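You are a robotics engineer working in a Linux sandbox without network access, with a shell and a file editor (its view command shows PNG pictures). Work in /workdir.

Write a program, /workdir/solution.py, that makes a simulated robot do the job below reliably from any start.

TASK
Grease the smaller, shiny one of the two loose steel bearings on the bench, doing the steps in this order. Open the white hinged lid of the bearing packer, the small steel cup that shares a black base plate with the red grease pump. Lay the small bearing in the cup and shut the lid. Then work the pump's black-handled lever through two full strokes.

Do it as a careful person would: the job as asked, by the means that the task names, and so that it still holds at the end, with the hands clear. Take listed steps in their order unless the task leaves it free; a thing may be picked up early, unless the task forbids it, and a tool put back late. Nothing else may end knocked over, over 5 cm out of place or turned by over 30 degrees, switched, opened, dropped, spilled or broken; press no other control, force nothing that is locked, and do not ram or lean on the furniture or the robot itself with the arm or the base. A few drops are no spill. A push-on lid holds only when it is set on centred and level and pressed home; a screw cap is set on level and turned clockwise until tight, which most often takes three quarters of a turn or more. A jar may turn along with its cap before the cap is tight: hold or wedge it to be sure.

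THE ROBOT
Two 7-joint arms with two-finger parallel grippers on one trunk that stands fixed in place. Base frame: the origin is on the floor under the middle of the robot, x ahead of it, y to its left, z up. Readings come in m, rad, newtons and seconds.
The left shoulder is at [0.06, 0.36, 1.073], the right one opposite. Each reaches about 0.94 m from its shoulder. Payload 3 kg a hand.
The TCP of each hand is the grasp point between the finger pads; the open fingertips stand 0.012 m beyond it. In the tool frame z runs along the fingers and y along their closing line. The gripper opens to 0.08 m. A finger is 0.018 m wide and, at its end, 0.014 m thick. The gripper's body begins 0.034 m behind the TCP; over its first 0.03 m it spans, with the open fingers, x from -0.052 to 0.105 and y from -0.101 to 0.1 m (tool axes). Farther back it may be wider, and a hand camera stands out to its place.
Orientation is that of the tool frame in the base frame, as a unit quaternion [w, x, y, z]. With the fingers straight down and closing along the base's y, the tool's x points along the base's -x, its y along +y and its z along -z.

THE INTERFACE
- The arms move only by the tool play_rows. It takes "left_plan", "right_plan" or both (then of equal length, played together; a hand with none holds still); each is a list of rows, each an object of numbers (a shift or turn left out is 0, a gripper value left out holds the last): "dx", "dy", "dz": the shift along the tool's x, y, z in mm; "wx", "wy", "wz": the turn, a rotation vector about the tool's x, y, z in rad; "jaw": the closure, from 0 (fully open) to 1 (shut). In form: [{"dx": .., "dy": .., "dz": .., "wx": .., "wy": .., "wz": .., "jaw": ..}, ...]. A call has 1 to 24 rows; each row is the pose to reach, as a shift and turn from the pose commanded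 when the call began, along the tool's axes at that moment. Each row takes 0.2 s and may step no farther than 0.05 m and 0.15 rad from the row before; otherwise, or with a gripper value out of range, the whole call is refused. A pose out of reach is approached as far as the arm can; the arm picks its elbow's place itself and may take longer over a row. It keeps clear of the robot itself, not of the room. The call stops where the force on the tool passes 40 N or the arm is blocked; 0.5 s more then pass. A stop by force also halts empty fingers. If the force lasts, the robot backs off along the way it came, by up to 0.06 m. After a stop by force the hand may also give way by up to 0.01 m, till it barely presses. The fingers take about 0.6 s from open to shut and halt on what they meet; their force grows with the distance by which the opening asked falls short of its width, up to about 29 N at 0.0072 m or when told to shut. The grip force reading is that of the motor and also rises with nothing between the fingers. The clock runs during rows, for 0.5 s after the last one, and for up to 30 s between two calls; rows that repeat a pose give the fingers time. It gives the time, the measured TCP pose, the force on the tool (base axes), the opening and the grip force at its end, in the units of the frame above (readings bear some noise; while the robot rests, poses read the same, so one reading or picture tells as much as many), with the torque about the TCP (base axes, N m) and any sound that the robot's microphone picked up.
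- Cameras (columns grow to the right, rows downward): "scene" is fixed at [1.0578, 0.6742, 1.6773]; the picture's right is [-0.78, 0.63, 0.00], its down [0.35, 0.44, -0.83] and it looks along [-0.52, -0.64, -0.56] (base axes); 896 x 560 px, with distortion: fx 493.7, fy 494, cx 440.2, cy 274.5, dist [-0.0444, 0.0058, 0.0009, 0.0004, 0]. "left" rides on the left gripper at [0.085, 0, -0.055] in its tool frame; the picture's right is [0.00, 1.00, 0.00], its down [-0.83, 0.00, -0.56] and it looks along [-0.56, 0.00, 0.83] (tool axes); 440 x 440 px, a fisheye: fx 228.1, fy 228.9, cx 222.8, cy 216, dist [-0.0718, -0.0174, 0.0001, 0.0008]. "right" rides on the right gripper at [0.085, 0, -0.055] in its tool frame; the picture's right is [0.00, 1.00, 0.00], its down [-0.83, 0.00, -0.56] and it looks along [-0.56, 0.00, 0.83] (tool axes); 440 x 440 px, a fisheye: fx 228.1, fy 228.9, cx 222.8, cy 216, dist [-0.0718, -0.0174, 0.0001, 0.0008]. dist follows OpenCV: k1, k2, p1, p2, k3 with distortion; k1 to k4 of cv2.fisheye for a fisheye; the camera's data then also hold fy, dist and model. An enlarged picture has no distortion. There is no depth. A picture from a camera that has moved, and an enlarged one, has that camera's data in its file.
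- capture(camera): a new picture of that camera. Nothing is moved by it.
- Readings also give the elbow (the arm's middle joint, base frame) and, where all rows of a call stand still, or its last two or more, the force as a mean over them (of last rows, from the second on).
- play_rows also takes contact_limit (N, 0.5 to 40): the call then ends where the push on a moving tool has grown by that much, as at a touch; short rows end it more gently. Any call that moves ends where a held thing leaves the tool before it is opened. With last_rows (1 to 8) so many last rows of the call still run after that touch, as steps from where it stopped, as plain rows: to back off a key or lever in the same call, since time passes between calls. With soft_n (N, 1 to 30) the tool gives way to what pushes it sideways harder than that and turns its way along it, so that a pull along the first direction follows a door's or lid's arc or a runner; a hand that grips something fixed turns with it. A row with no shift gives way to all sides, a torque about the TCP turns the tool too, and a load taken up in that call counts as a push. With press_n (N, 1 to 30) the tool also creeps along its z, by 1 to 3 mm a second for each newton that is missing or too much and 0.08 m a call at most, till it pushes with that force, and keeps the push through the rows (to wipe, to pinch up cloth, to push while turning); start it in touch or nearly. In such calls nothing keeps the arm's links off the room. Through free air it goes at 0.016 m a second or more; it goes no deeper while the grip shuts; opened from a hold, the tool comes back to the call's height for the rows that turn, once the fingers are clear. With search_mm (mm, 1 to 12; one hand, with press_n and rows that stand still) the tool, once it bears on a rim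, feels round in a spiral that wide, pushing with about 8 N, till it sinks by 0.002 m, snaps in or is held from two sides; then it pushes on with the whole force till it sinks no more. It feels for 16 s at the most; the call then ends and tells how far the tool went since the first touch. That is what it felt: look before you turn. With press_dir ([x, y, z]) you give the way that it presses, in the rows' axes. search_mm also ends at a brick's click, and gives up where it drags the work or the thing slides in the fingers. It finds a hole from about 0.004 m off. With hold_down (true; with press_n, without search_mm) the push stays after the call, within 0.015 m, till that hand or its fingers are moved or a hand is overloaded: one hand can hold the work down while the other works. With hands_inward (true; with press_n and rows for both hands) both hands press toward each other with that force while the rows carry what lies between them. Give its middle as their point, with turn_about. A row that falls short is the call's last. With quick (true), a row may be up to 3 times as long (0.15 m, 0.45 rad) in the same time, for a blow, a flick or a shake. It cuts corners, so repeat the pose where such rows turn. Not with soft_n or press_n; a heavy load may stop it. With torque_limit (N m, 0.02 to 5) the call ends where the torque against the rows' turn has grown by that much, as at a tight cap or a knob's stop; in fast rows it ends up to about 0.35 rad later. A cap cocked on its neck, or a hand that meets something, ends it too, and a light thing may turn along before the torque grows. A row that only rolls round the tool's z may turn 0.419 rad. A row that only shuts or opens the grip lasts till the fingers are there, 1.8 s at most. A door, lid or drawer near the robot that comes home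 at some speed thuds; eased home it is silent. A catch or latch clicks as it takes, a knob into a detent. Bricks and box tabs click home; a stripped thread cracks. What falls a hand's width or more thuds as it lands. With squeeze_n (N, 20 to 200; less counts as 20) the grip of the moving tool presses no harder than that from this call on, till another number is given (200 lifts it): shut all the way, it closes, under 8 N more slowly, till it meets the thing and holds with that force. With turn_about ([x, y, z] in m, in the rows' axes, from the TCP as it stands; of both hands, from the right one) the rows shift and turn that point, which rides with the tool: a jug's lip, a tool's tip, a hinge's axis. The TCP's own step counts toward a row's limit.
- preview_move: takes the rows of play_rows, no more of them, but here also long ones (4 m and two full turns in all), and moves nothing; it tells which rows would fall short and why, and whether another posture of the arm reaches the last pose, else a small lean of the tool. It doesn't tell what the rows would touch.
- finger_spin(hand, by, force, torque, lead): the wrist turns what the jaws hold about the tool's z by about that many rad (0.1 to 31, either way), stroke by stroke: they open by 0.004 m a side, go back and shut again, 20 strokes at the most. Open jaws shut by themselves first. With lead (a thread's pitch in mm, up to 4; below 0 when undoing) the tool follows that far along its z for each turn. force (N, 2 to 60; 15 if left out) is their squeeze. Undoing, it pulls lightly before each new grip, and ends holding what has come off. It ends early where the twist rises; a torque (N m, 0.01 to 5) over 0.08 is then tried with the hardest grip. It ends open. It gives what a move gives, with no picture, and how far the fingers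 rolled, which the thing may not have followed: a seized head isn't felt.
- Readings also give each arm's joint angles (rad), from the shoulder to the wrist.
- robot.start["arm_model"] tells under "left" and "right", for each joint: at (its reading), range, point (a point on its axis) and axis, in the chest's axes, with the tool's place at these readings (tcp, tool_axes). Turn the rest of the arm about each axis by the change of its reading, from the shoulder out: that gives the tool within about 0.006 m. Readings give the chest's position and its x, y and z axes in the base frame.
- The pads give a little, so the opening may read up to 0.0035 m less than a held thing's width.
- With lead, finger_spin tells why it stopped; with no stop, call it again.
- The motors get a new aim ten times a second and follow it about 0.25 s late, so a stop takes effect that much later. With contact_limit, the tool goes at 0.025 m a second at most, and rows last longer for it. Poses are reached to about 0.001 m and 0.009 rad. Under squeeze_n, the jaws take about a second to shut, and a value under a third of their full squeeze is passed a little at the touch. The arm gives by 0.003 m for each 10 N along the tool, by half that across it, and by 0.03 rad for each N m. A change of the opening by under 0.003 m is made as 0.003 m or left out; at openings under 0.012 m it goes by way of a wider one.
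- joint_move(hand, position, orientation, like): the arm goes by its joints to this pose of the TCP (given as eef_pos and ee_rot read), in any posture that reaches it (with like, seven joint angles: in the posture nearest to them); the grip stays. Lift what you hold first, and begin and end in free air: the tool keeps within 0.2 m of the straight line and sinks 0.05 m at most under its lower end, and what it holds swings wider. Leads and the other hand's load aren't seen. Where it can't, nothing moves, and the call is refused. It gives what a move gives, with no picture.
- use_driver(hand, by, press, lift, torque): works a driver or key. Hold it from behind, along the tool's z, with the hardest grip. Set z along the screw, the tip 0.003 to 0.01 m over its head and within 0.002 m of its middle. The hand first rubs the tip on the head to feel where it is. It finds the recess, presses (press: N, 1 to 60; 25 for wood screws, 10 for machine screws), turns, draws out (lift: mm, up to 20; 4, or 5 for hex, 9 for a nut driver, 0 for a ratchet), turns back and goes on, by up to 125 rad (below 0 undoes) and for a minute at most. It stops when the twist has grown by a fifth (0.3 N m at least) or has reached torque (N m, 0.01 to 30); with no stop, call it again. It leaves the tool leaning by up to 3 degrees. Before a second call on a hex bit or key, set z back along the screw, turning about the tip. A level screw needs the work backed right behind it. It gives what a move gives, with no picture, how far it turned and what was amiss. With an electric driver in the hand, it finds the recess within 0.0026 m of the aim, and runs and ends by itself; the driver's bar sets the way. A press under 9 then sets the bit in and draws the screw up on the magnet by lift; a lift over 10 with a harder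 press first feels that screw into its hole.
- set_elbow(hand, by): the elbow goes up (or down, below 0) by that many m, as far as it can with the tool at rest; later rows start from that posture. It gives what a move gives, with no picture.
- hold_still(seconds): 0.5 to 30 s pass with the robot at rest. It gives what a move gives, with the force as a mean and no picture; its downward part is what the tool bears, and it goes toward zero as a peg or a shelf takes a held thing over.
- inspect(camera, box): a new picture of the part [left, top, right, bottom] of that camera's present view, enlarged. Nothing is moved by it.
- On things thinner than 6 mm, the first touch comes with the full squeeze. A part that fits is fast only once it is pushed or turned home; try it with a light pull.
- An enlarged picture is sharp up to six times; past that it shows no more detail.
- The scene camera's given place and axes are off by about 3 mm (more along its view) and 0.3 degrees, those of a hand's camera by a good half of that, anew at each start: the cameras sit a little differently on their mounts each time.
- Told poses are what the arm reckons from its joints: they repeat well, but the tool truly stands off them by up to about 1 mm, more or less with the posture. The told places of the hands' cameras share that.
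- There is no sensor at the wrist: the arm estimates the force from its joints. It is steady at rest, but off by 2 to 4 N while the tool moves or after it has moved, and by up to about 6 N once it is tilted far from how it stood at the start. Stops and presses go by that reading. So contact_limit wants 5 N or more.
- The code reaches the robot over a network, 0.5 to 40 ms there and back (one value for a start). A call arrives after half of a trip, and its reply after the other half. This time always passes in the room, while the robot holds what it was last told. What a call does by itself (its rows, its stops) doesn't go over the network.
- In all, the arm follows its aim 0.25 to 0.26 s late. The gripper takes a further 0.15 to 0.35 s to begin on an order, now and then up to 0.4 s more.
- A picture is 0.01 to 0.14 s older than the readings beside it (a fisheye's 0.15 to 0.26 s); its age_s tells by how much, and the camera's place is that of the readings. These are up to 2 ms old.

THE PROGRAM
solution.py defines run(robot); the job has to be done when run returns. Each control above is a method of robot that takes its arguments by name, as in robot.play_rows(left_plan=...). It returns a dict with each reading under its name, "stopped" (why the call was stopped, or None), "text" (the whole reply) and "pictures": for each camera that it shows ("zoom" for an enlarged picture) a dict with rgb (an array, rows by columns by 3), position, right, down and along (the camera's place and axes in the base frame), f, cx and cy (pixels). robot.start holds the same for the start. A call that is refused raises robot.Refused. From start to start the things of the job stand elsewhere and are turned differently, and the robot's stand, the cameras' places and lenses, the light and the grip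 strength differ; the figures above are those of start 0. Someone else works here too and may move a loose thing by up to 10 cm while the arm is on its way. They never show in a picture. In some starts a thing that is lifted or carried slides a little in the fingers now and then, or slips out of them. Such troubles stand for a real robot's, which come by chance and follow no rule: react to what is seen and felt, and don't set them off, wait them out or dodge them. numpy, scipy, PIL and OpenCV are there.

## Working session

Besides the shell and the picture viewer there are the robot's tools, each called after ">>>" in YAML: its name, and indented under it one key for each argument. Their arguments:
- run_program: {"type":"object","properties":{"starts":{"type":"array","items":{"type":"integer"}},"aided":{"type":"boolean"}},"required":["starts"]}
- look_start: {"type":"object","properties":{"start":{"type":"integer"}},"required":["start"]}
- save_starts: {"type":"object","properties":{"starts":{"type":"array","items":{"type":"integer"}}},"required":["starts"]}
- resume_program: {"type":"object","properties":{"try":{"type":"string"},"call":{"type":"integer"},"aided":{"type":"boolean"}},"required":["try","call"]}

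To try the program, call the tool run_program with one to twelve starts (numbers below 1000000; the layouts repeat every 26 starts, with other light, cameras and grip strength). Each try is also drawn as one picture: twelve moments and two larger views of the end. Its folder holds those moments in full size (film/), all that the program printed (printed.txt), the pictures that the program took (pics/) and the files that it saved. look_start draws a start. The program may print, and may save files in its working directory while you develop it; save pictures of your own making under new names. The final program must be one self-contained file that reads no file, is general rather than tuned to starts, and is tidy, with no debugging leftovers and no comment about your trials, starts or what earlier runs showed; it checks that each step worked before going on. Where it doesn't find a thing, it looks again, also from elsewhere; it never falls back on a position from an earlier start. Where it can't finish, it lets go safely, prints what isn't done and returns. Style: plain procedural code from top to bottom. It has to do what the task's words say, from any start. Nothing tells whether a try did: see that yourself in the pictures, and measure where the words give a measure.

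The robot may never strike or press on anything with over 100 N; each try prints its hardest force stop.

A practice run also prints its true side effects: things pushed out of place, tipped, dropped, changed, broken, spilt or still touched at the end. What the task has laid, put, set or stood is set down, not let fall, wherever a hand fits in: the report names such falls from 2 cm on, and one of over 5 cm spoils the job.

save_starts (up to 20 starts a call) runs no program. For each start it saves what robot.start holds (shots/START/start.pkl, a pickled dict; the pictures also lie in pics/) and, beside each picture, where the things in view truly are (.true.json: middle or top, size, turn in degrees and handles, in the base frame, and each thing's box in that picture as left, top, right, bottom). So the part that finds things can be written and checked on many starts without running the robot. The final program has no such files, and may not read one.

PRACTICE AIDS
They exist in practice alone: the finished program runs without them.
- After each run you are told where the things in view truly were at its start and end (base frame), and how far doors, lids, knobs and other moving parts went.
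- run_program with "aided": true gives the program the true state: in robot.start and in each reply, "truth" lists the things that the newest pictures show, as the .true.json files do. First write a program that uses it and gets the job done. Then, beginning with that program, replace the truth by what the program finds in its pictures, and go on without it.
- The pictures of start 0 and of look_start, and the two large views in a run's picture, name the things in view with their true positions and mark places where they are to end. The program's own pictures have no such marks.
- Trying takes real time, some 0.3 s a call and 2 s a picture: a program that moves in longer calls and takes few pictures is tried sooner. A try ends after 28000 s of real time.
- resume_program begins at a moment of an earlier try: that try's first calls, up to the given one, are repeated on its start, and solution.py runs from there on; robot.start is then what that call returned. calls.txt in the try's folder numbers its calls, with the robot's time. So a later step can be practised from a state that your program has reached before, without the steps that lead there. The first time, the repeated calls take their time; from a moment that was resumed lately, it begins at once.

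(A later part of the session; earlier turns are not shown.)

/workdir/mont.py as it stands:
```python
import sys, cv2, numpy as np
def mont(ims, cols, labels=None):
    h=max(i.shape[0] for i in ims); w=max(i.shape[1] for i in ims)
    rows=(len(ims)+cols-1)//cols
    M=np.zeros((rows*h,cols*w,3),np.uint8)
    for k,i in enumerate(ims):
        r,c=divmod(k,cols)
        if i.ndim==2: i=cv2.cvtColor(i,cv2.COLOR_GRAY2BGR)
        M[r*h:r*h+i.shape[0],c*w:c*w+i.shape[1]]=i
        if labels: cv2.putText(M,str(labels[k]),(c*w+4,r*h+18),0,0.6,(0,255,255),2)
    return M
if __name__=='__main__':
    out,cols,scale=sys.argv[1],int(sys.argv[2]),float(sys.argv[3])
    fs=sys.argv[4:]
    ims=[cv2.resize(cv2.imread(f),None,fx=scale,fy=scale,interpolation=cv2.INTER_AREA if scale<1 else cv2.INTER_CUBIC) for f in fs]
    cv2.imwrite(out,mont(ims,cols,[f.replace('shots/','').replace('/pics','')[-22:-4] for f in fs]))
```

View /workdir/view/a.png

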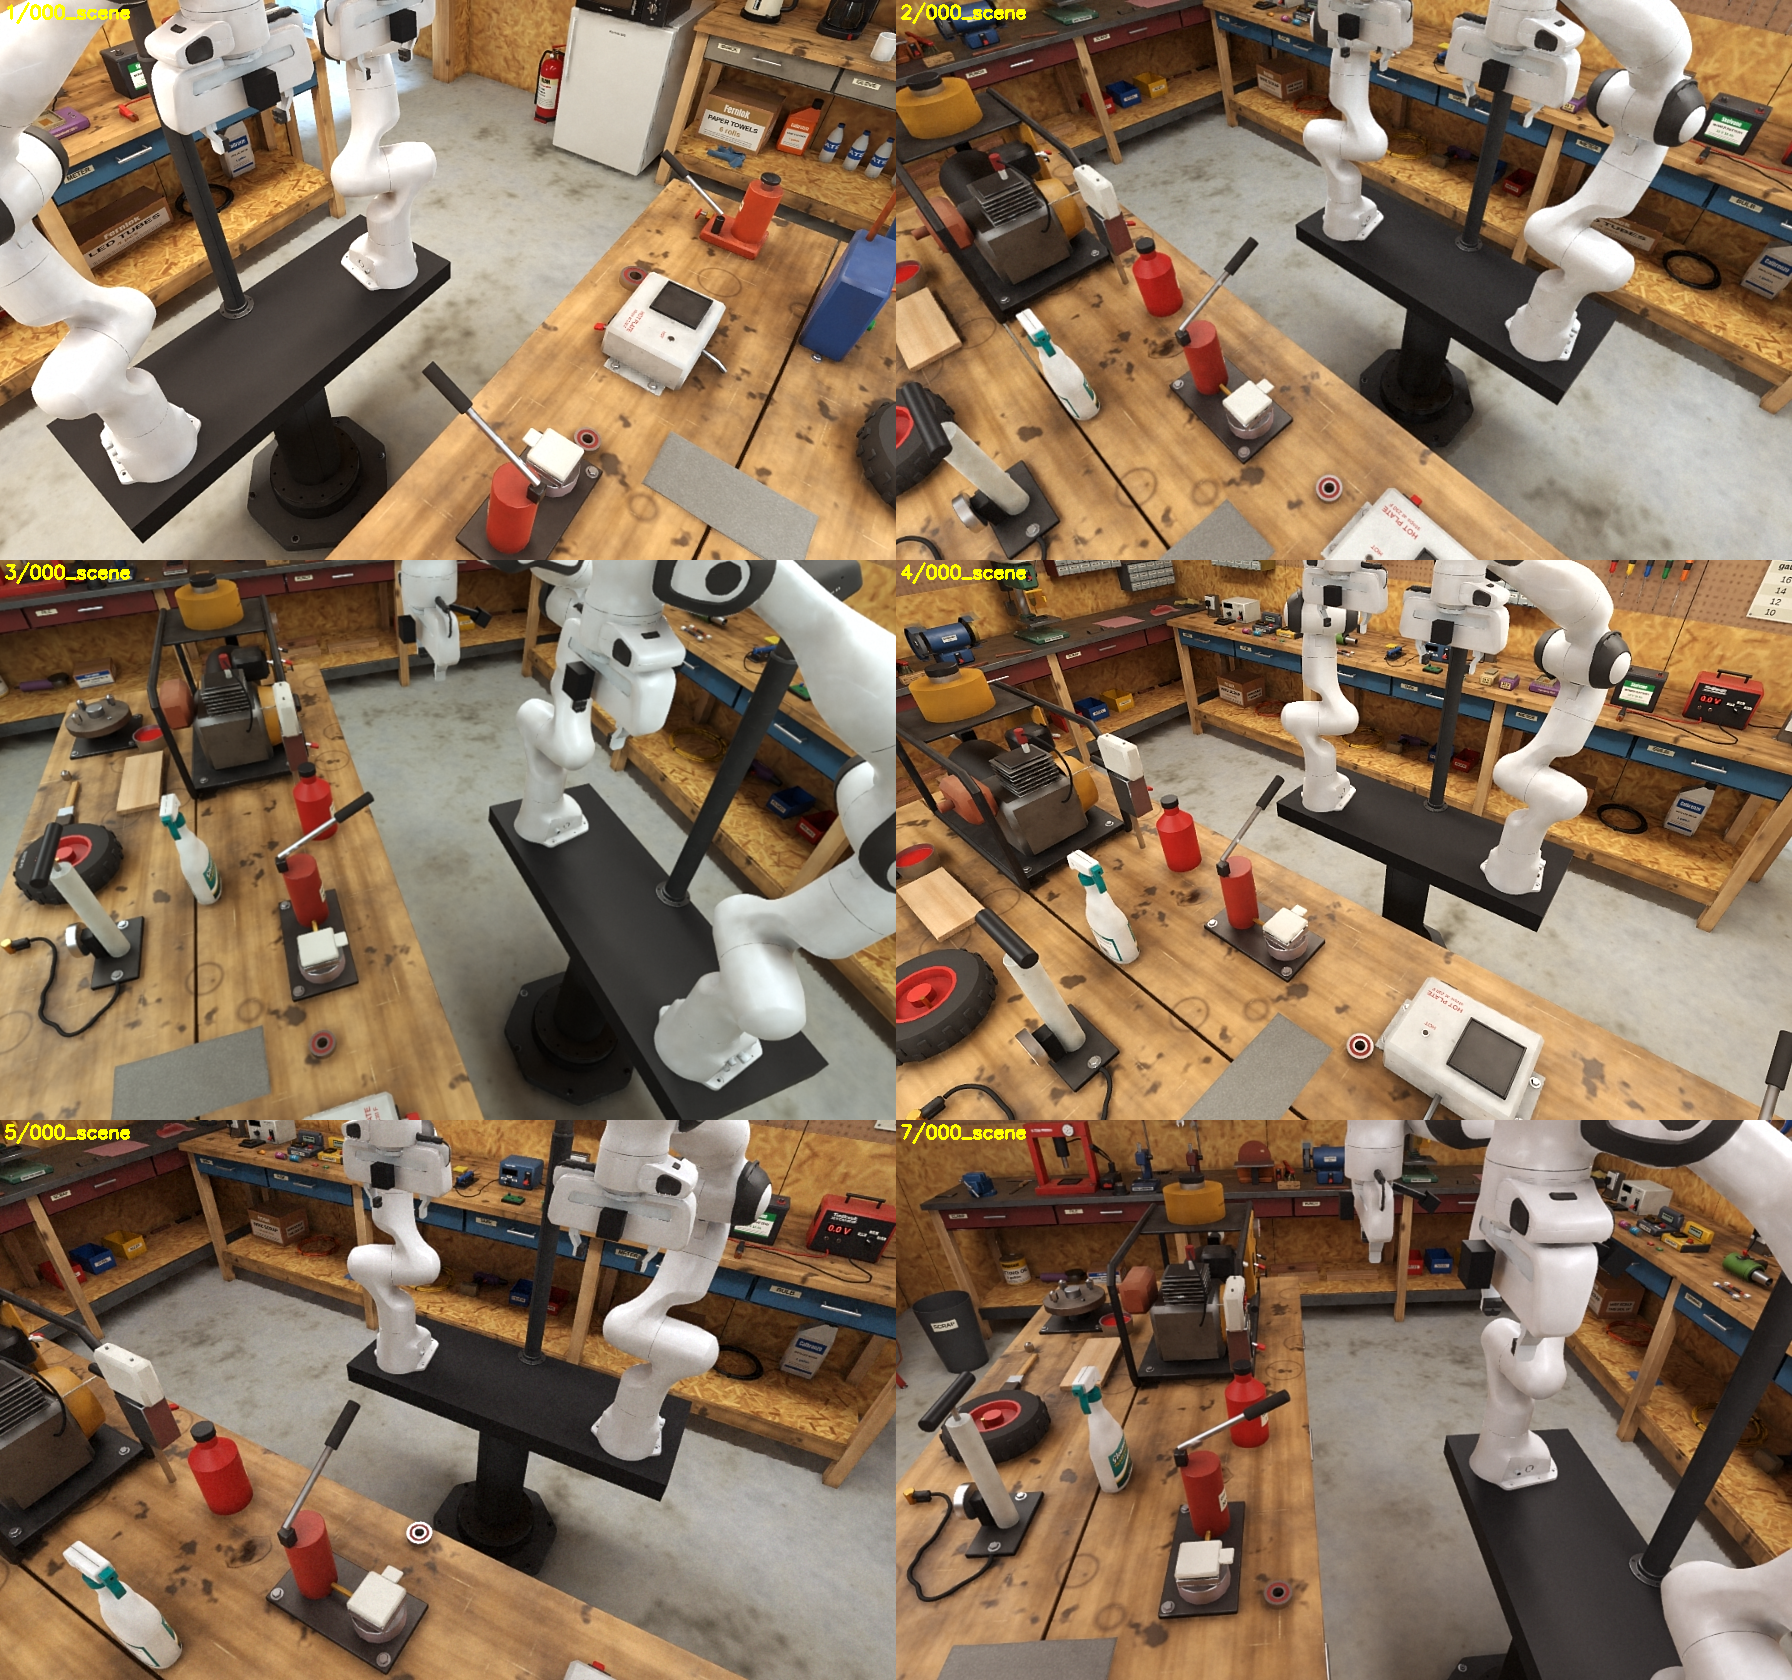

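```bash
cd /workdir; cat > tab.py <<'E'
import json,pickle,numpy as np,glob,os
for i in sorted(int(x) for x in os.listdir('shots')):
    T={}
    for c in ['scene','left','right']:
        for t in json.load(open(f'shots/{i}/pics/000_{c}.true.json'))['things']: T.setdefault(t['name'],t)
    d=pickle.load(open(f'shots/{i}/start.pkl','rb'))
    print(i,'cup',T['packer cup']['top'],T['packer cup']['yaw'],'brg',T['wheel bearing']['centre'],T['wheel bearing']['size'],'lev',T['grease pump lever']['pivot'],T['grease pump lever']['now'],T['bearing packer lid']['now'],'cam',d['pictures']['scene']['position'].round(2),d['pictures']['scene']['f'],'L',d['left_eef_pos'],'R',d['right_eef_pos'],d['chest position'],d['chest axes'][0],[ (k,v['centre']) for k,v in T.items() if k not in('packer cup','wheel bearing','grease pump lever','bearing packer lid')])
E
python3 tab.py; python3 mont.py view/a.png 3 1.4 shots/{1,2,3,4,5,7}/pics/000_left.png
```

```text
0 cup [0.8, 0.12, 0.95] -90.0 brg [0.836, 0.232, 0.907] [0.048, 0.048, 0.014] lev [0.83, -0.01, 1.105] -0.0 -0.0 cam [1.06 0.67 1.68] 493.7 L [0.4337, 0.2172, 1.4028] R [0.398, -0.1003, 1.4031] [0.0, -0.0, 1.073] [1.0, 0.0004, 0.0] []
1 cup [0.75, 0.02, 0.95] -90.0 brg [0.768, 0.117, 0.907] [0.048, 0.048, 0.014] lev [0.78, -0.11, 1.105] -0.0 -0.0 cam [ 0.91 -0.48  1.83] 578.1 L [0.3076, 0.1345, 1.4745] R [0.3145, -0.1188, 1.4756] [-0.0, -0.0001, 1.0729] [1.0, 0.0, 0.0] []
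2 cup [0.8, 0.07, 0.95] -90.0 brg [0.793, 0.28, 0.907] [0.048, 0.048, 0.014] lev [0.83, -0.06, 1.105] -0.0 -0.0 cam [1.06 0.55 1.8 ] 496.3 L [0.3436, 0.2237, 1.4592] R [0.3273, -0.0757, 1.4595] [-0.0, -0.0002, 1.0729] [1.0, 0.0, 0.0] []
3 cup [0.75, 0.02, 0.95] -90.0 brg [0.779, 0.182, 0.907] [0.048, 0.048, 0.014] lev [0.78, -0.11, 1.105] -0.0 -0.0 cam [0.7  0.63 1.82] 515.4 L [0.3119, 0.124, 1.448] R [0.4404, -0.2031, 1.4025] [-0.0, 0.0001, 1.0729] [1.0, 0.0, 0.0] [('fuel bottle cap', [0.69, -0.39, 1.089])]
4 cup [0.75, 0.07, 0.95] -90.0 brg [0.851, 0.325, 0.907] [0.048, 0.048, 0.014] lev [0.78, -0.06, 1.105] -0.0 -0.0 cam [1.23 0.54 1.72] 471.4 L [0.3665, 0.1848, 1.4393] R [0.3248, -0.0851, 1.4617] [-0.0, -0.0001, 1.0728] [1.0, 0.0, 0.0] []
5 cup [0.85, 0.12, 0.95] -90.0 brg [0.678, 0.093, 0.907] [0.048, 0.048, 0.014] lev [0.88, -0.01, 1.105] -0.0 -0.0 cam [1.16 0.41 1.76] 526.8 L [0.4014, 0.2728, 1.4026] R [0.3957, -0.1083, 1.4025] [0.0002, -0.0, 1.073] [1.0, 0.0004, 0.0] []
6 cup [0.8, 0.12, 0.95] -90.0 brg [0.814, 0.328, 0.907] [0.048, 0.048, 0.014] lev [0.83, -0.01, 1.105] -0.0 -0.0 cam [0.85 0.67 1.87] 498.6 L [0.4327, 0.2196, 1.4025] R [0.3856, -0.1401, 1.4229] [-0.0002, -0.0001, 1.0731] [1.0, 0.0, 0.0] []
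7 cup [0.75, 0.07, 0.95] -90.0 brg [0.623, 0.102, 0.907] [0.048, 0.048, 0.014] lev [0.78, -0.06, 1.105] -0.0 -0.0 cam [0.57 0.66 1.71] 541.3 L [0.3611, 0.196, 1.4559] R [0.4424, -0.2, 1.4025] [-0.0001, 0.0, 1.0731] [1.0, 0.0004, 0.0] [('fuel bottle cap', [0.69, -0.34, 1.089])]
8 cup [0.75, 0.02, 0.95] -90.0 brg [0.722, 0.203, 0.907] [0.048, 0.048, 0.014] lev [0.78, -0.11, 1.105] -0.0 -0.0 cam [ 1.22 -0.13  1.7 ] 529.6 L [0.377, 0.1622, 1.4323] R [0.3182, -0.1075, 1.4776] [-0.0, -0.0001, 1.0731] [1.0, 0.0, 0.0] []
9 cup [0.75, 0.07, 0.95] -90.0 brg [0.817, 0.242, 0.907] [0.048, 0.048, 0.014] lev [0.78, -0.06, 1.105] -0.0 -0.0 cam [ 1.03 -0.11  1.95] 541.5 L [0.2892, 0.1719, 1.4861] R [0.3991, -0.0957, 1.403] [0.0, 0.0, 1.0729] [1.0, 0.0004, 0.0] []
10 cup [0.85, 0.07, 0.95] -90.0 brg [0.892, 0.198, 0.907] [0.048, 0.048, 0.014] lev [0.88, -0.06, 1.105] -0.0 -0.0 cam [1.1  0.69 1.66] 497.3 L [0.2985, 0.1542, 1.4667] R [0.3198, -0.102, 1.458] [0.0, -0.0, 1.0729] [1.0, 0.0, 0.0] []
11 cup [0.8, 0.07, 0.95] -90.0 brg [0.843, 0.206, 0.907] [0.048, 0.048, 0.014] lev [0.83, -0.06, 1.105] -0.0 -0.0 cam [ 1.1  -0.21  1.9 ] 527.3 L [0.3008, 0.1491, 1.4896] R [0.3148, -0.1185, 1.4558] [0.0001, -0.0, 1.0731] [1.0, 0.0, 0.0] []
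12 cup [0.85, 0.02, 0.95] -90.0 brg [0.693, 0.211, 0.907] [0.048, 0.048, 0.014] lev [0.88, -0.11, 1.105] -0.0 -0.0 cam [1.17 0.18 1.85] 514.1 L [0.3059, 0.1373, 1.4851] R [0.3898, -0.1264, 1.4028] [-0.0001, -0.0, 1.073] [1.0, 0.0004, 0.0] []
13 cup [0.8, 0.12, 0.95] -90.0 brg [0.784, 0.308, 0.907] [0.048, 0.048, 0.014] lev [0.83, -0.01, 1.105] -0.0 -0.0 cam [ 0.67 -0.4   1.93] 733.7 L [0.3027, 0.1438, 1.4628] R [0.3166, -0.1118, 1.4769] [-0.0, -0.0, 1.073] [1.0, 0.0, 0.0] []
14 cup [0.75, 0.12, 0.95] -90.0 brg [0.612, 0.238, 0.907] [0.048, 0.048, 0.014] lev [0.78, -0.01, 1.105] -0.0 -0.0 cam [0.69 0.65 1.8 ] 533.4 L [0.4441, 0.2757, 1.4029] R [0.3238, -0.0892, 1.4374] [0.0, -0.0, 1.0729] [1.0, 0.0004, 0.0] []
15 cup [0.8, 0.07, 0.95] -90.0 brg [0.815, 0.279, 0.907] [0.048, 0.048, 0.014] lev [0.83, -0.06, 1.105] -0.0 -0.0 cam [1.34 0.28 1.64] 487.8 L [0.4104, 0.2583, 1.4021] R [0.3255, -0.082, 1.4601] [0.0001, -0.0002, 1.0729] [1.0, 0.0, 0.0] []
16 cup [0.8, 0.07, 0.95] -90.0 brg [0.861, 0.188, 0.907] [0.048, 0.048, 0.014] lev [0.83, -0.06, 1.105] -0.0 -0.0 cam [1.16 0.11 1.9 ] 532.8 L [0.4941, 0.3002, 1.4025] R [0.3891, -0.1308, 1.4029] [-0.0, 0.0, 1.073] [1.0, 0.0004, 0.0] []
17 cup [0.8, 0.07, 0.95] -90.0 brg [0.704, 0.272, 0.907] [0.048, 0.048, 0.014] lev [0.83, -0.06, 1.105] -0.0 -0.0 cam [0.81 0.58 1.88] 527.4 L [0.4199, 0.2425, 1.4391] R [0.3255, -0.0847, 1.4441] [0.0, 0.0001, 1.073] [1.0, 0.0, 0.0] []
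18 cup [0.8, 0.07, 0.95] -90.0 brg [0.656, 0.382, 0.907] [0.048, 0.048, 0.014] lev [0.83, -0.06, 1.105] -0.0 -0.0 cam [0.75 0.82 1.76] 482.4 L [0.2861, 0.1755, 1.4857] R [0.4004, -0.09, 1.4032] [-0.0, 0.0001, 1.0729] [1.0, 0.0, 0.0] []
19 cup [0.8, 0.07, 0.95] -90.0 brg [0.755, 0.266, 0.907] [0.048, 0.048, 0.014] lev [0.83, -0.06, 1.105] -0.0 -0.0 cam [1.09 0.28 1.89] 545.5 L [0.4438, 0.281, 1.4333] R [0.3913, -0.1239, 1.4032] [0.0, -0.0001, 1.0732] [1.0, 0.0004, 0.0] []
20 cup [0.85, 0.07, 0.95] -90.0 brg [0.698, 0.396, 0.907] [0.048, 0.048, 0.014] lev [0.88, -0.06, 1.105] -0.0 -0.0 cam [1.1  0.45 1.9 ] 526.2 L [0.3725, 0.1727, 1.4333] R [0.3188, -0.1081, 1.4405] [-0.0001, 0.0001, 1.073] [1.0, 0.0004, 0.0] []
21 cup [0.85, 0.02, 0.95] -90.0 brg [0.741, -0.039, 0.907] [0.048, 0.048, 0.014] lev [0.88, -0.11, 1.105] -0.0 -0.0 cam [ 0.98 -0.42  1.86] 542.2 L [0.3139, 0.1188, 1.4515] R [0.306, -0.1384, 1.467] [-0.0001, -0.0001, 1.0731] [1.0, 0.0, 0.0] []
22 cup [0.8, 0.02, 0.95] -90.0 brg [0.707, 0.286, 0.907] [0.048, 0.048, 0.014] lev [0.83, -0.11, 1.105] -0.0 -0.0 cam [0.76 0.59 1.88] 504.6 L [0.4248, 0.2349, 1.4031] R [0.3803, -0.1538, 1.4234] [-0.0001, -0.0001, 1.0729] [1.0, 0.0, 0.0] []
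23 cup [0.686, -0.516, 0.95] -135.0 brg [0.771, -0.377, 0.907] [0.048, 0.048, 0.014] lev [0.615, -0.629, 1.105] -0.0 -0.0 cam [ 1.03 -0.3   1.92] 576.7 L [0.3302, -0.0605, 1.4026] R [0.3631, -0.4239, 1.4565] [0.0001, 0.0001, 1.0731] [1.0, 0.0, 0.0] []
24 cup [0.8, 0.07, 0.95] -90.0 brg [0.666, 0.096, 0.907] [0.048, 0.048, 0.014] lev [0.83, -0.06, 1.105] -0.0 -0.0 cam [1.17 0.4  1.65] 515.8 L [0.3729, 0.172, 1.4499] R [0.3801, -0.1548, 1.4382] [0.0, 0.0, 1.0729] [1.0, 0.0, 0.0] []
25 cup [0.8, 0.12, 0.95] -90.0 brg [0.724, 0.329, 0.907] [0.048, 0.048, 0.014] lev [0.83, -0.01, 1.105] -0.0 -0.0 cam [0.83 0.57 1.91] 511.2 L [0.3896, 0.2882, 1.4534] R [0.3222, -0.0935, 1.4357] [0.0, 0.0, 1.0731] [1.0, 0.0004, 0.0] []
```

View /workdir/view/a.png

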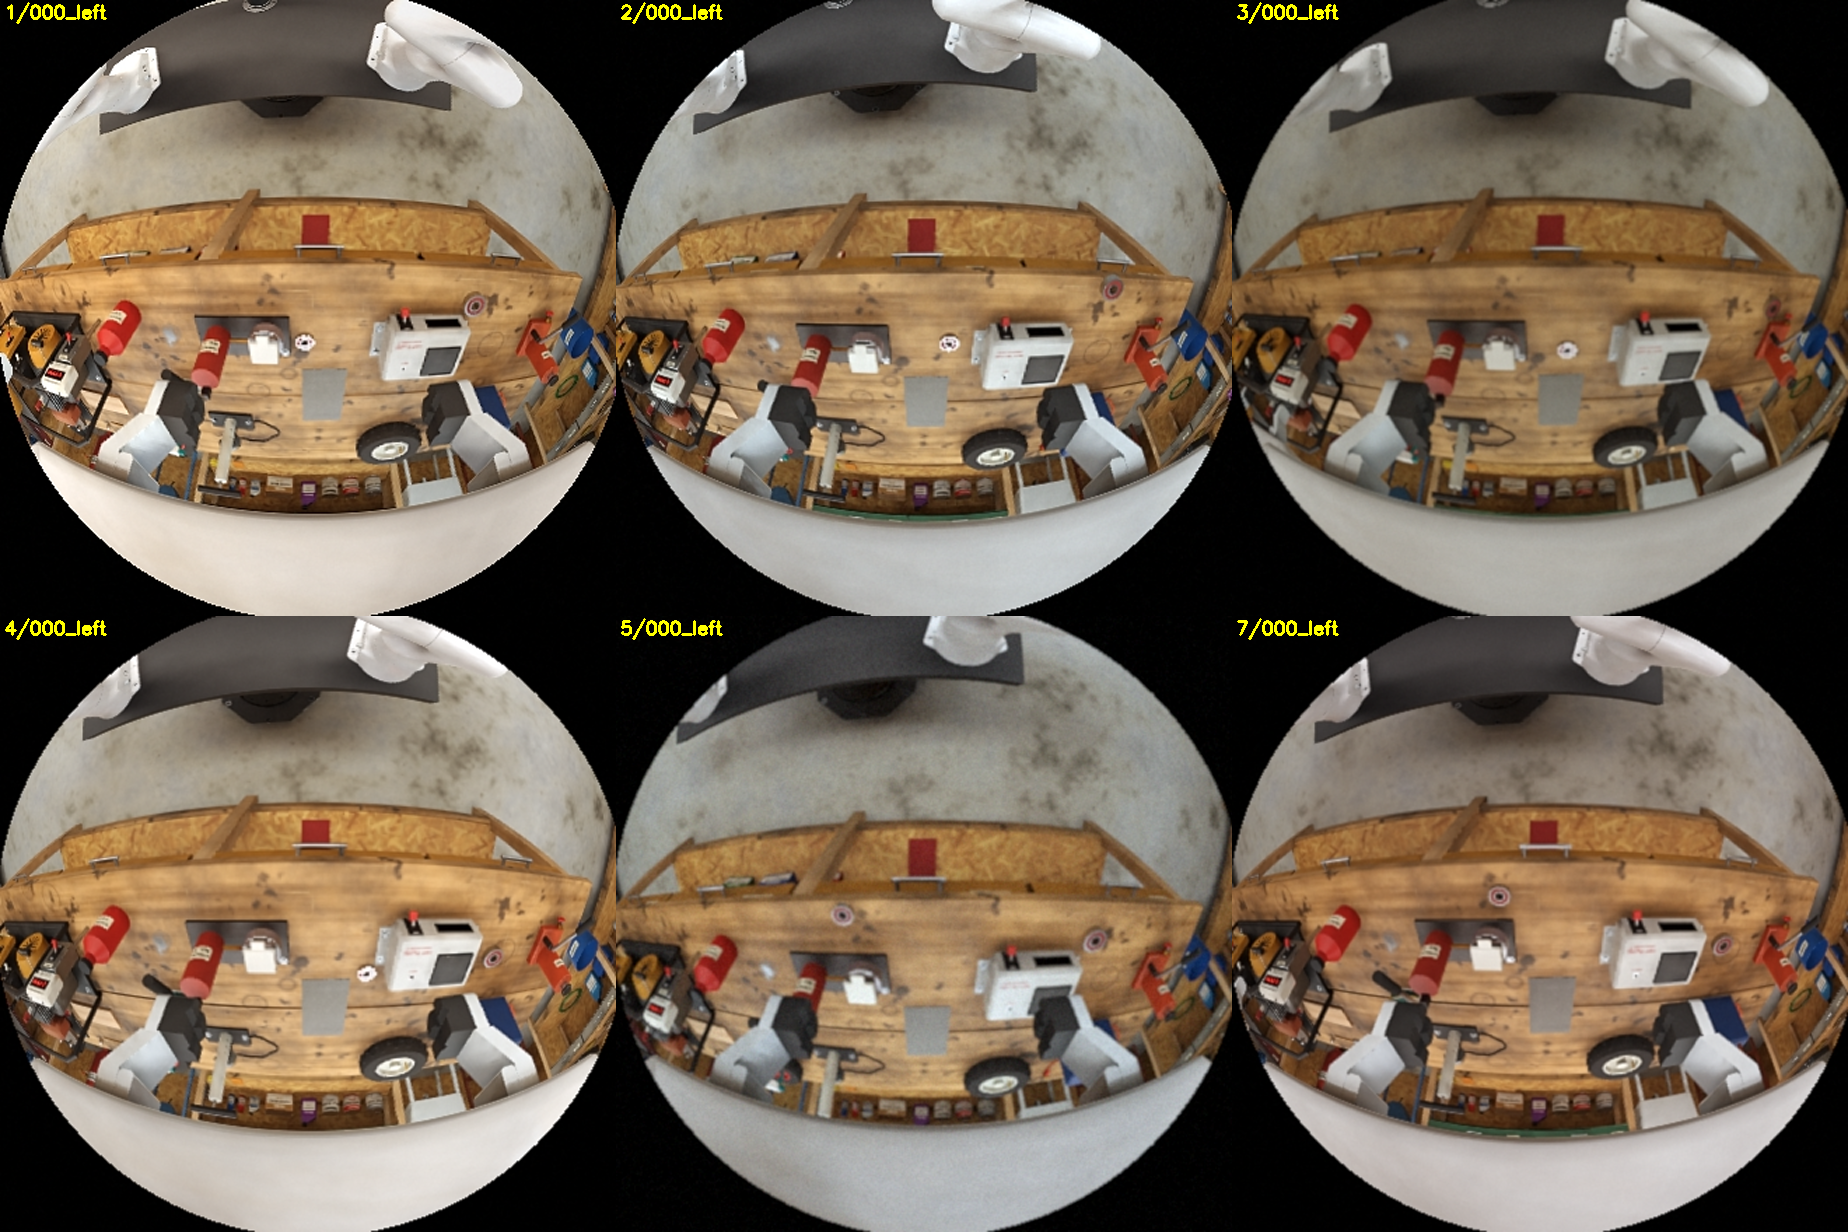

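```bash
cd /workdir; python3 mont.py view/a.png 2 1 shots/{23,21,13,18,20,14}/pics/000_scene.png;  python3 mont.py view/b.png 3 1.4 shots/{23,21,20}/pics/000_left.png shots/{23,21,20}/pics/000_right.png; cat shots/23/pics/000_scene.true.json
```

```text
{"time_s": 0.0, "things": [{"name": "bearing packer lid", "centre": [0.684, -0.514, 0.974], "handles": [[0.652, -0.482, 0.977]], "moves": "turns", "axis": [0.71, 0.71, 0.0], "pivot": [0.716, -0.546, 0.972], "now": -0.0, "shut_open": [0.0, 105.0], "box": [304, 393, 363, 448]}, {"name": "wheel bearing", "centre": [0.771, -0.377, 0.907], "size": [0.048, 0.048, 0.014], "yaw": -171.0, "tilt": 0, "foot_top_z": [0.9, 0.914], "box": [395, 474, 422, 505]}, {"name": "packer cup", "top": [0.686, -0.516, 0.95], "size": [0.06, 0.06], "yaw": -135.0}, {"name": "grease pump lever", "centre": [0.526, -0.54, 1.172], "handles": [[0.506, -0.52, 1.187]], "moves": "turns", "axis": [-0.71, -0.71, 0.0], "pivot": [0.615, -0.629, 1.105], "now": -0.0, "shut_open": [0.0, 30.0], "box": [255, 238, 352, 343]}]}
```

View /workdir/view/a.png

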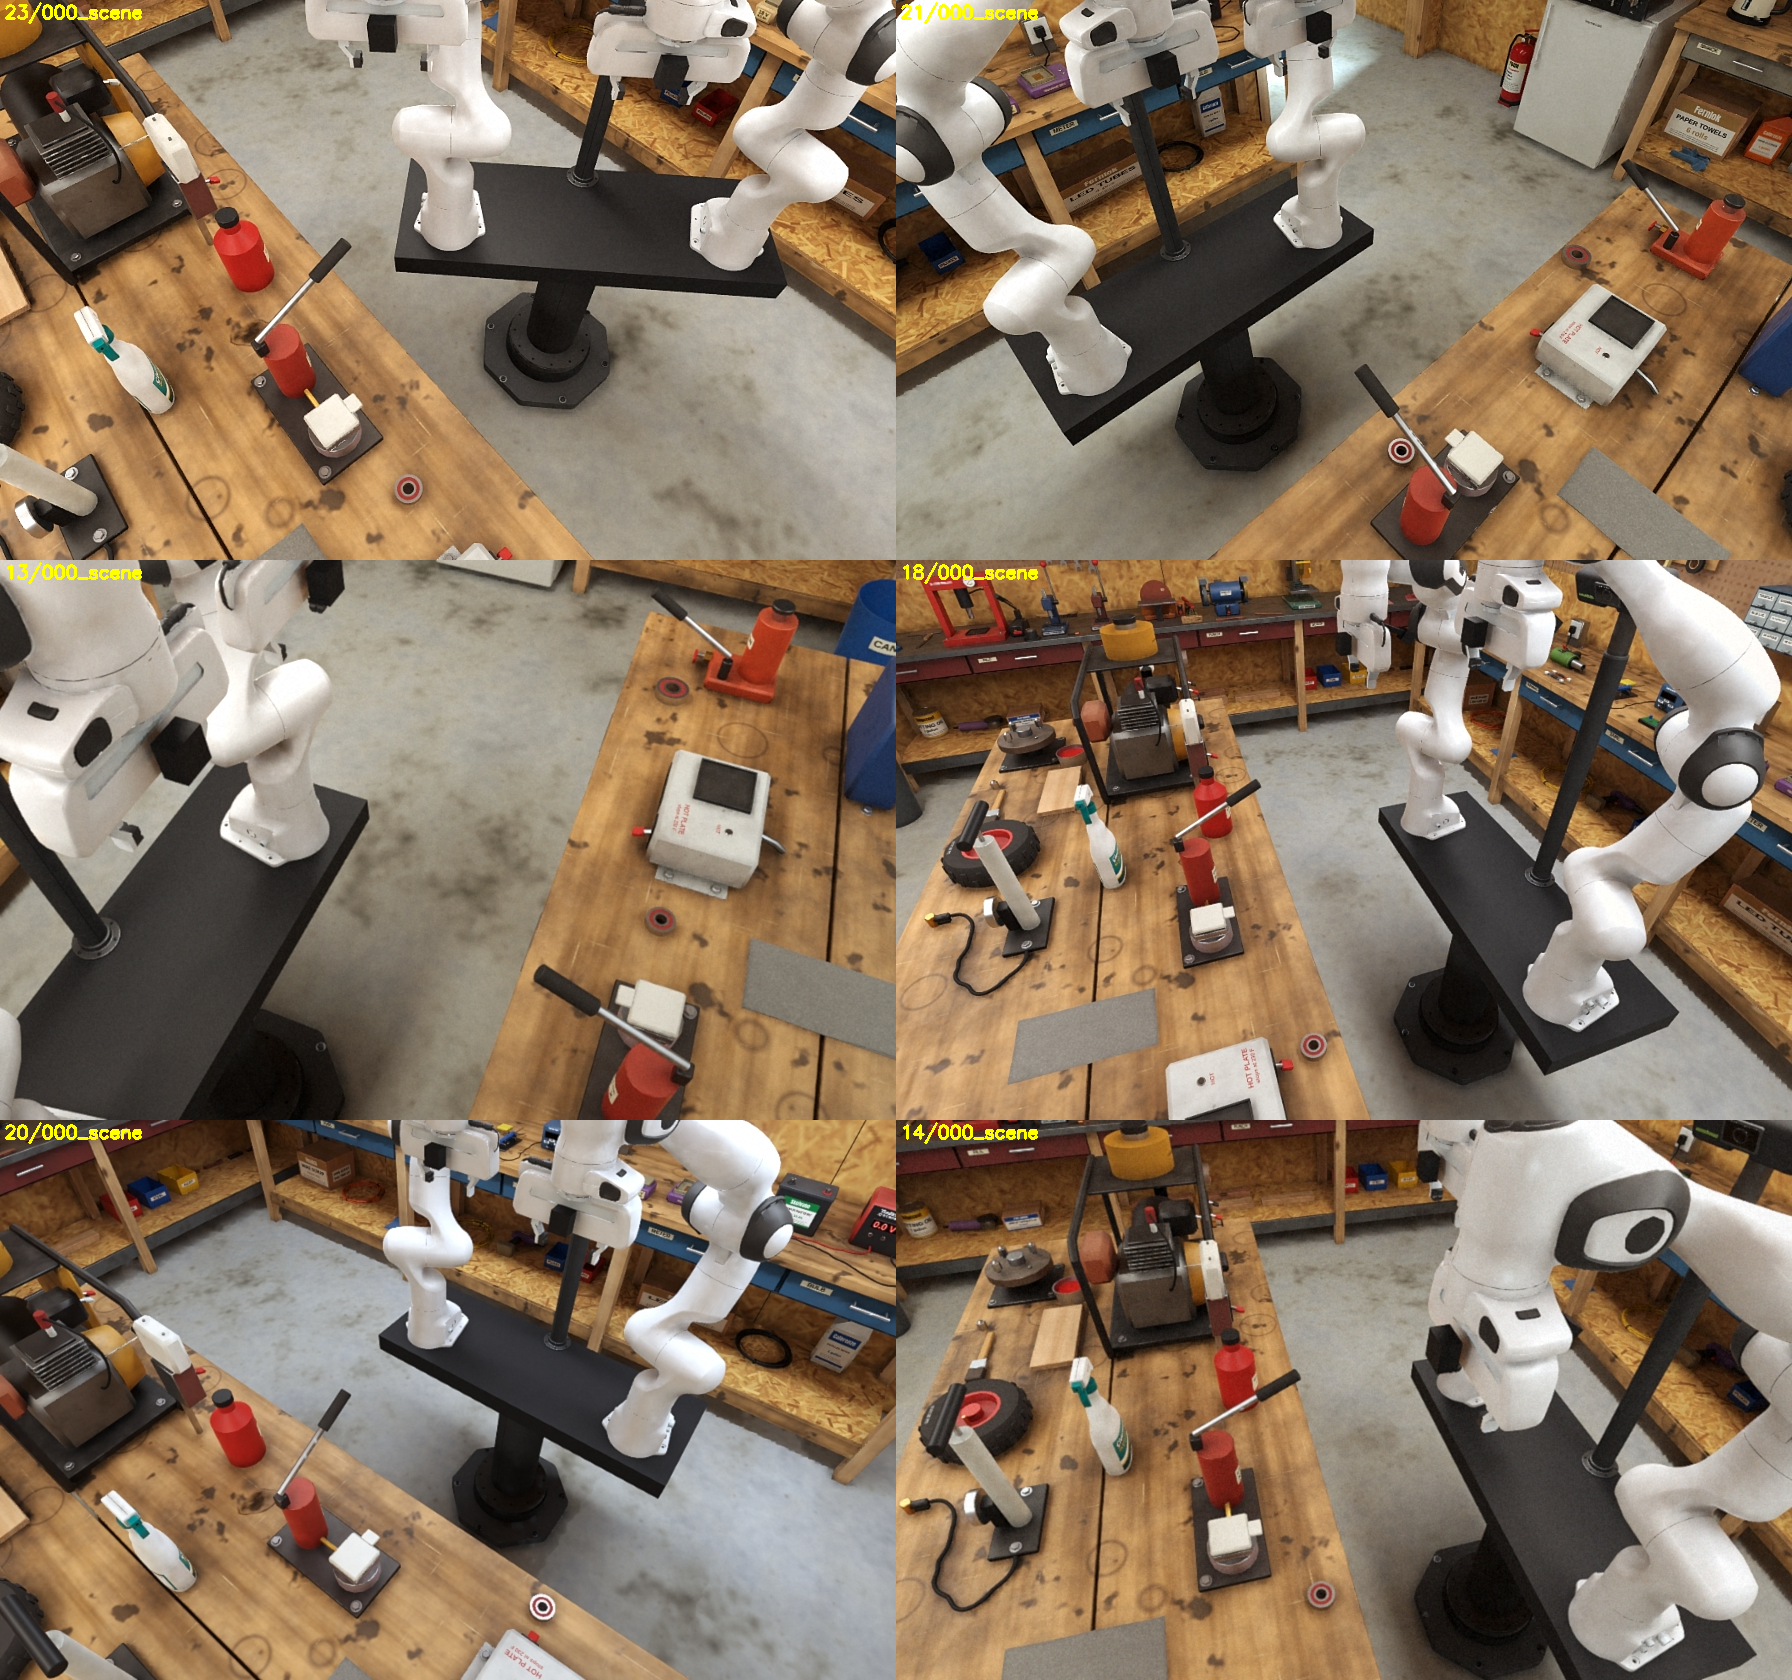

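View /workdir/view/b.png

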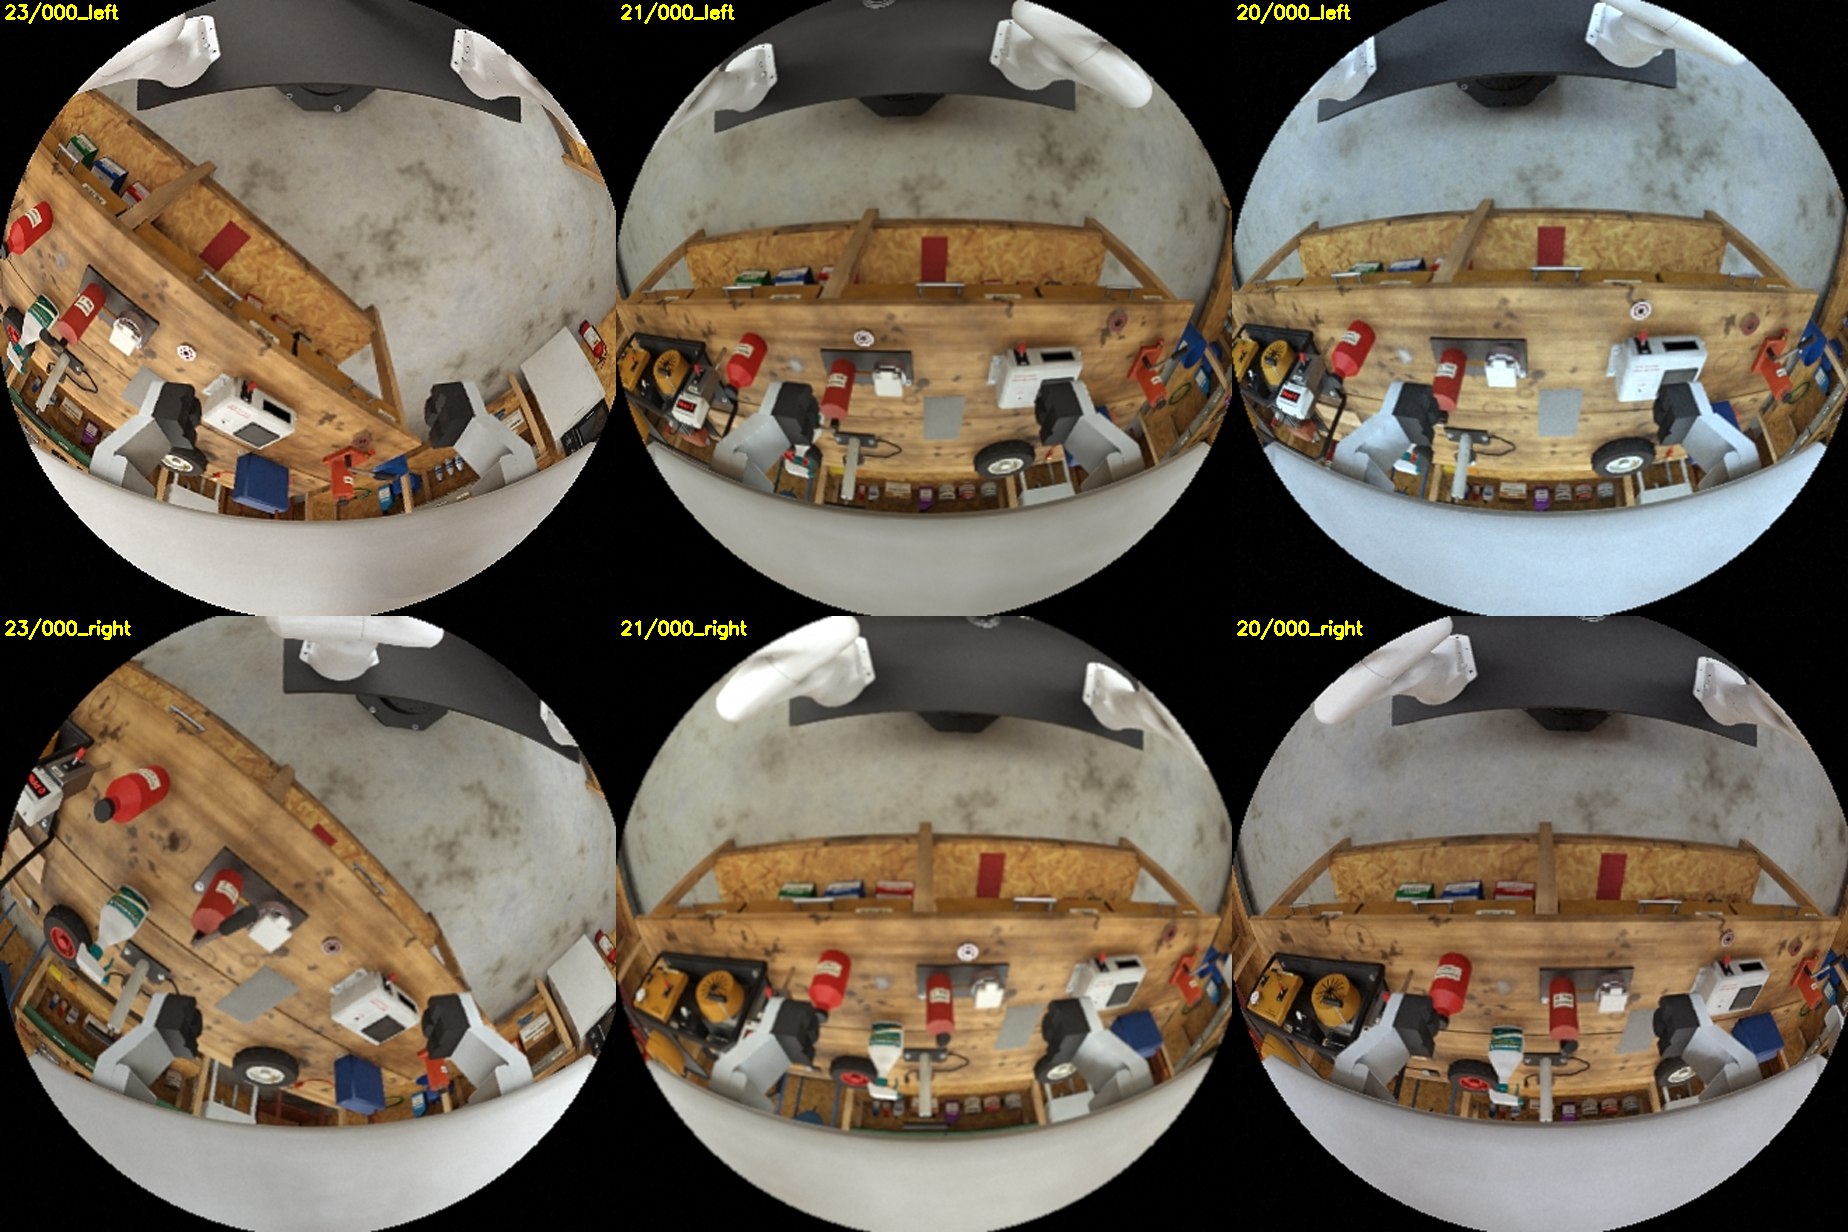

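```bash
cd /workdir; cat > lib.py <<'E'
import numpy as np, cv2, time
from scipy.spatial.transform import Rotation as Rot

def pose_of(r, hand):
    w,x,y,z = r[hand+'_ee_rot']
    return np.array(r[hand+'_eef_pos'],float), Rot.from_quat([x,y,z,w]).as_matrix()

def tool_rot(yaw, pitch):
    """fingers down, leaning forward (along heading yaw) by pitch"""
    return Rot.from_euler('z',yaw).as_matrix() @ Rot.from_euler('y',-pitch).as_matrix() @ np.diag([-1.,1,-1])

def quat(R):
    x,y,z,w = Rot.from_matrix(R).as_quat(); return [w,x,y,z]

def rows_for(p0,R0,poses,jaw=None):
    rows=[]
    for p,R in poses:
        d=R0.T@(p-p0)*1000; w=Rot.from_matrix(R0.T@R).as_rotvec()
        row=dict(dx=float(d[0]),dy=float(d[1]),dz=float(d[2]),wx=float(w[0]),wy=float(w[1]),wz=float(w[2]))
        if jaw is not None: row['jaw']=float(jaw)
        rows.append(row)
    return rows

def line(p0,R0,p1,R1,step=0.04,turn=0.12):
    w=Rot.from_matrix(R0.T@R1).as_rotvec()
    n=max(1,int(np.ceil(max(np.linalg.norm(p1-p0)/step,np.linalg.norm(w)/turn))))
    return [(p0+(p1-p0)*k/n,R0@Rot.from_rotvec(w*k/n).as_matrix()) for k in range(1,n+1)]

class Arm:
    def __init__(s,robot,hand):
        s.robot=robot; s.hand=hand; s.r=robot.start; s.p,s.R=pose_of(s.r,hand)
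    def play(s,poses,jaw=None,**kw):
        for i in range(0,len(poses),24):
            ch=poses[i:i+24]
            s.r=s.robot.play_rows(**{s.hand+'_plan':rows_for(s.p,s.R,ch,jaw)},**kw)
            pm,Rm=pose_of(s.r,s.hand)
            e=pm-ch[-1][0]; er=Rot.from_matrix(ch[-1][1].T@Rm).as_rotvec()
            print(f"t={s.r['t']:.1f} {s.hand} p={pm.round(4)} err={(e*1000).round(1)} er={er.round(3)} F={s.r[s.hand+'_ft_force']} T={s.r[s.hand+'_wrist_torque']} w={s.r[s.hand+'_grip_width']} gf={s.r[s.hand+'_grip_force']} stop={s.r['stopped']}", [l for l in s.r['text'].split('\n') if not l.startswith(('left_','right_','chest','t:'))])
            if s.r['stopped'] or np.linalg.norm(e)>0.01:
                s.p,s.R=pm,Rm; return s.r
            s.p,s.R=ch[-1]
        return s.r
    def go(s,p,R=None,jaw=None,step=0.04,turn=0.12,**kw):
        return s.play(line(s.p,s.R,np.array(p,float),s.R if R is None else R,step,turn),jaw,**kw)
    def grip(s,jaw,**kw):
        return s.play([(s.p,s.R)],jaw,**kw)

def truth(r):
    return {t['name']:t for t in r['truth']} if isinstance(r['truth'],list) else r['truth']
E
cat > ex1.py <<'E'
def run(robot):
    print(robot.start.keys()); print(robot.start['truth'])
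    T=truth(robot.start)
    cup=np.array(T['packer cup']['top'])
    b=T['bearing packer lid']['box']
    r=robot.inspect(camera='scene',box=[b[0]-40,b[1]-30,b[2]+40,b[3]+50]); print(r['text'],r.keys(),{k:(v if k!='rgb' else v.shape) for k,v in r['pictures']['zoom'].items()})
    L=Arm(robot,'left')
    r=L.go(cup+[-0.12,0.0,0.2],tool_rot(0,0.0)); print(r['text'],r.keys(),r['pictures'].keys())
    r=L.go(cup+[-0.06,0.02,0.10],tool_rot(0,0.3))
    r=robot.capture(camera='left')
    r=robot.inspect(camera='left',box=[130,130,310,310]); print(r['text'],r.keys(),{k:(v if k!='rgb' else v.shape) for k,v in r['pictures']['zoom'].items()})
    r=L.go(cup+[-0.13,0.02,0.07],tool_rot(0,0.9))
    r=robot.capture(camera='left')
    r=robot.inspect(camera='left',box=[130,130,310,310])
    r=L.go(cup+[-0.05,0.13,0.07],tool_rot(-1.1,0.9))
    r=robot.capture(camera='left')
    r=robot.inspect(camera='left',box=[130,130,310,310])
E
cat lib.py ex1.py > solution.py
```

```text
(no output)
```

>>> run_program:
  starts: [0]
  aided: true

```text
start 0: the program crashed; ended at 0 s after 0 calls; force stops 0; side effects: none; picture: runs/003_start0/film.png
truly, at the start (base frame, m): bearing packer lid middle [0.797, 0.12, 0.974], turned to -0.0 degrees (shut 0.0, open 105.0); wheel bearing middle [0.836, 0.232, 0.907], turned 126.0 degrees; packer cup top [0.8, 0.12, 0.95], turned -90.0 degrees; grease pump lever middle [0.703, -0.01, 1.172], turned to -0.0 degrees (shut 0.0, open 30.0)
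truly, at the end (base frame, m): bearing packer lid middle [0.797, 0.12, 0.974], turned to -0.0 degrees (shut 0.0, open 105.0); wheel bearing middle [0.836, 0.232, 0.907], turned 126.0 degrees; packer cup top [0.8, 0.12, 0.95], turned -90.0 degrees; grease pump lever middle [0.703, -0.01, 1.172], turned to -0.0 degrees (shut 0.0, open 30.0)
truly, parts that move: bearing packer lid turns from 0 (shut) to 105 (open) degrees: -0 at the start, -0 to -0 on the way, -0 at the end; grease pump lever turns from 0 (shut) to 30 (open) degrees: -0 at the start, -0 to -0 on the way, -0 at the end
dict_keys(['stopped', 'text', 't', 'left_eef_pos', 'left_ee_rot', 'left_ft_force', 'left_wrist_torque', 'left_grip_width', 'left_grip_force', 'left_joint angles', 'left_elbow', 'right_eef_pos', 'right_ee_rot', 'right_ft_force', 'right_wrist_torque', 'right_grip_width', 'right_grip_force', 'right_joint angles', 'right_elbow', 'chest position', 'chest axes', 'truth', 'pictures', 'arm_model'])
[{'name': 'bearing packer lid', 'centre': [0.797, 0.12, 0.974], 'handles': [[0.752, 0.12, 0.977]], 'moves': 'turns', 'axis': [0.0, 1.0, 0.0], 'pivot': [0.842, 0.12, 0.972], 'now': -0.0, 'shut_open': [0.0, 105.0]}, {'name': 'wheel bearing', 'centre': [0.836, 0.232, 0.907], 'size': [0.048, 0.048, 0.014], 'yaw': 126.0, 'tilt': 0, 'foot_top_z': [0.9, 0.914]}, {'name': 'packer cup', 'top': [0.8, 0.12, 0.95], 'size': [0.06, 0.06], 'yaw': -90.0}, {'name': 'grease pump lever', 'centre': [0.703, -0.01, 1.172], 'handles': [[0.675, -0.01, 1.187]], 'moves': 'turns', 'axis': [0.0, -1.0, 0.0], 'pivot': [0.83, -0.01, 1.105], 'now': -0.0, 'shut_open': [0.0, 30.0]}]
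Traceback (most recent call last):
  File "solution.py", line 54, in run
    b=T['bearing packer lid']['box']
      ~~~~~~~~~~~~~~~~~~~~~~~^^^^^^^
KeyError: 'box'
```

```bash
cd /workdir; sed -i "s/b=T\['bearing packer lid'\]\['box'\]/b=[333,393,390,437]/" ex1.py; cat lib.py ex1.py > solution.py
```

```text
(no output)
```

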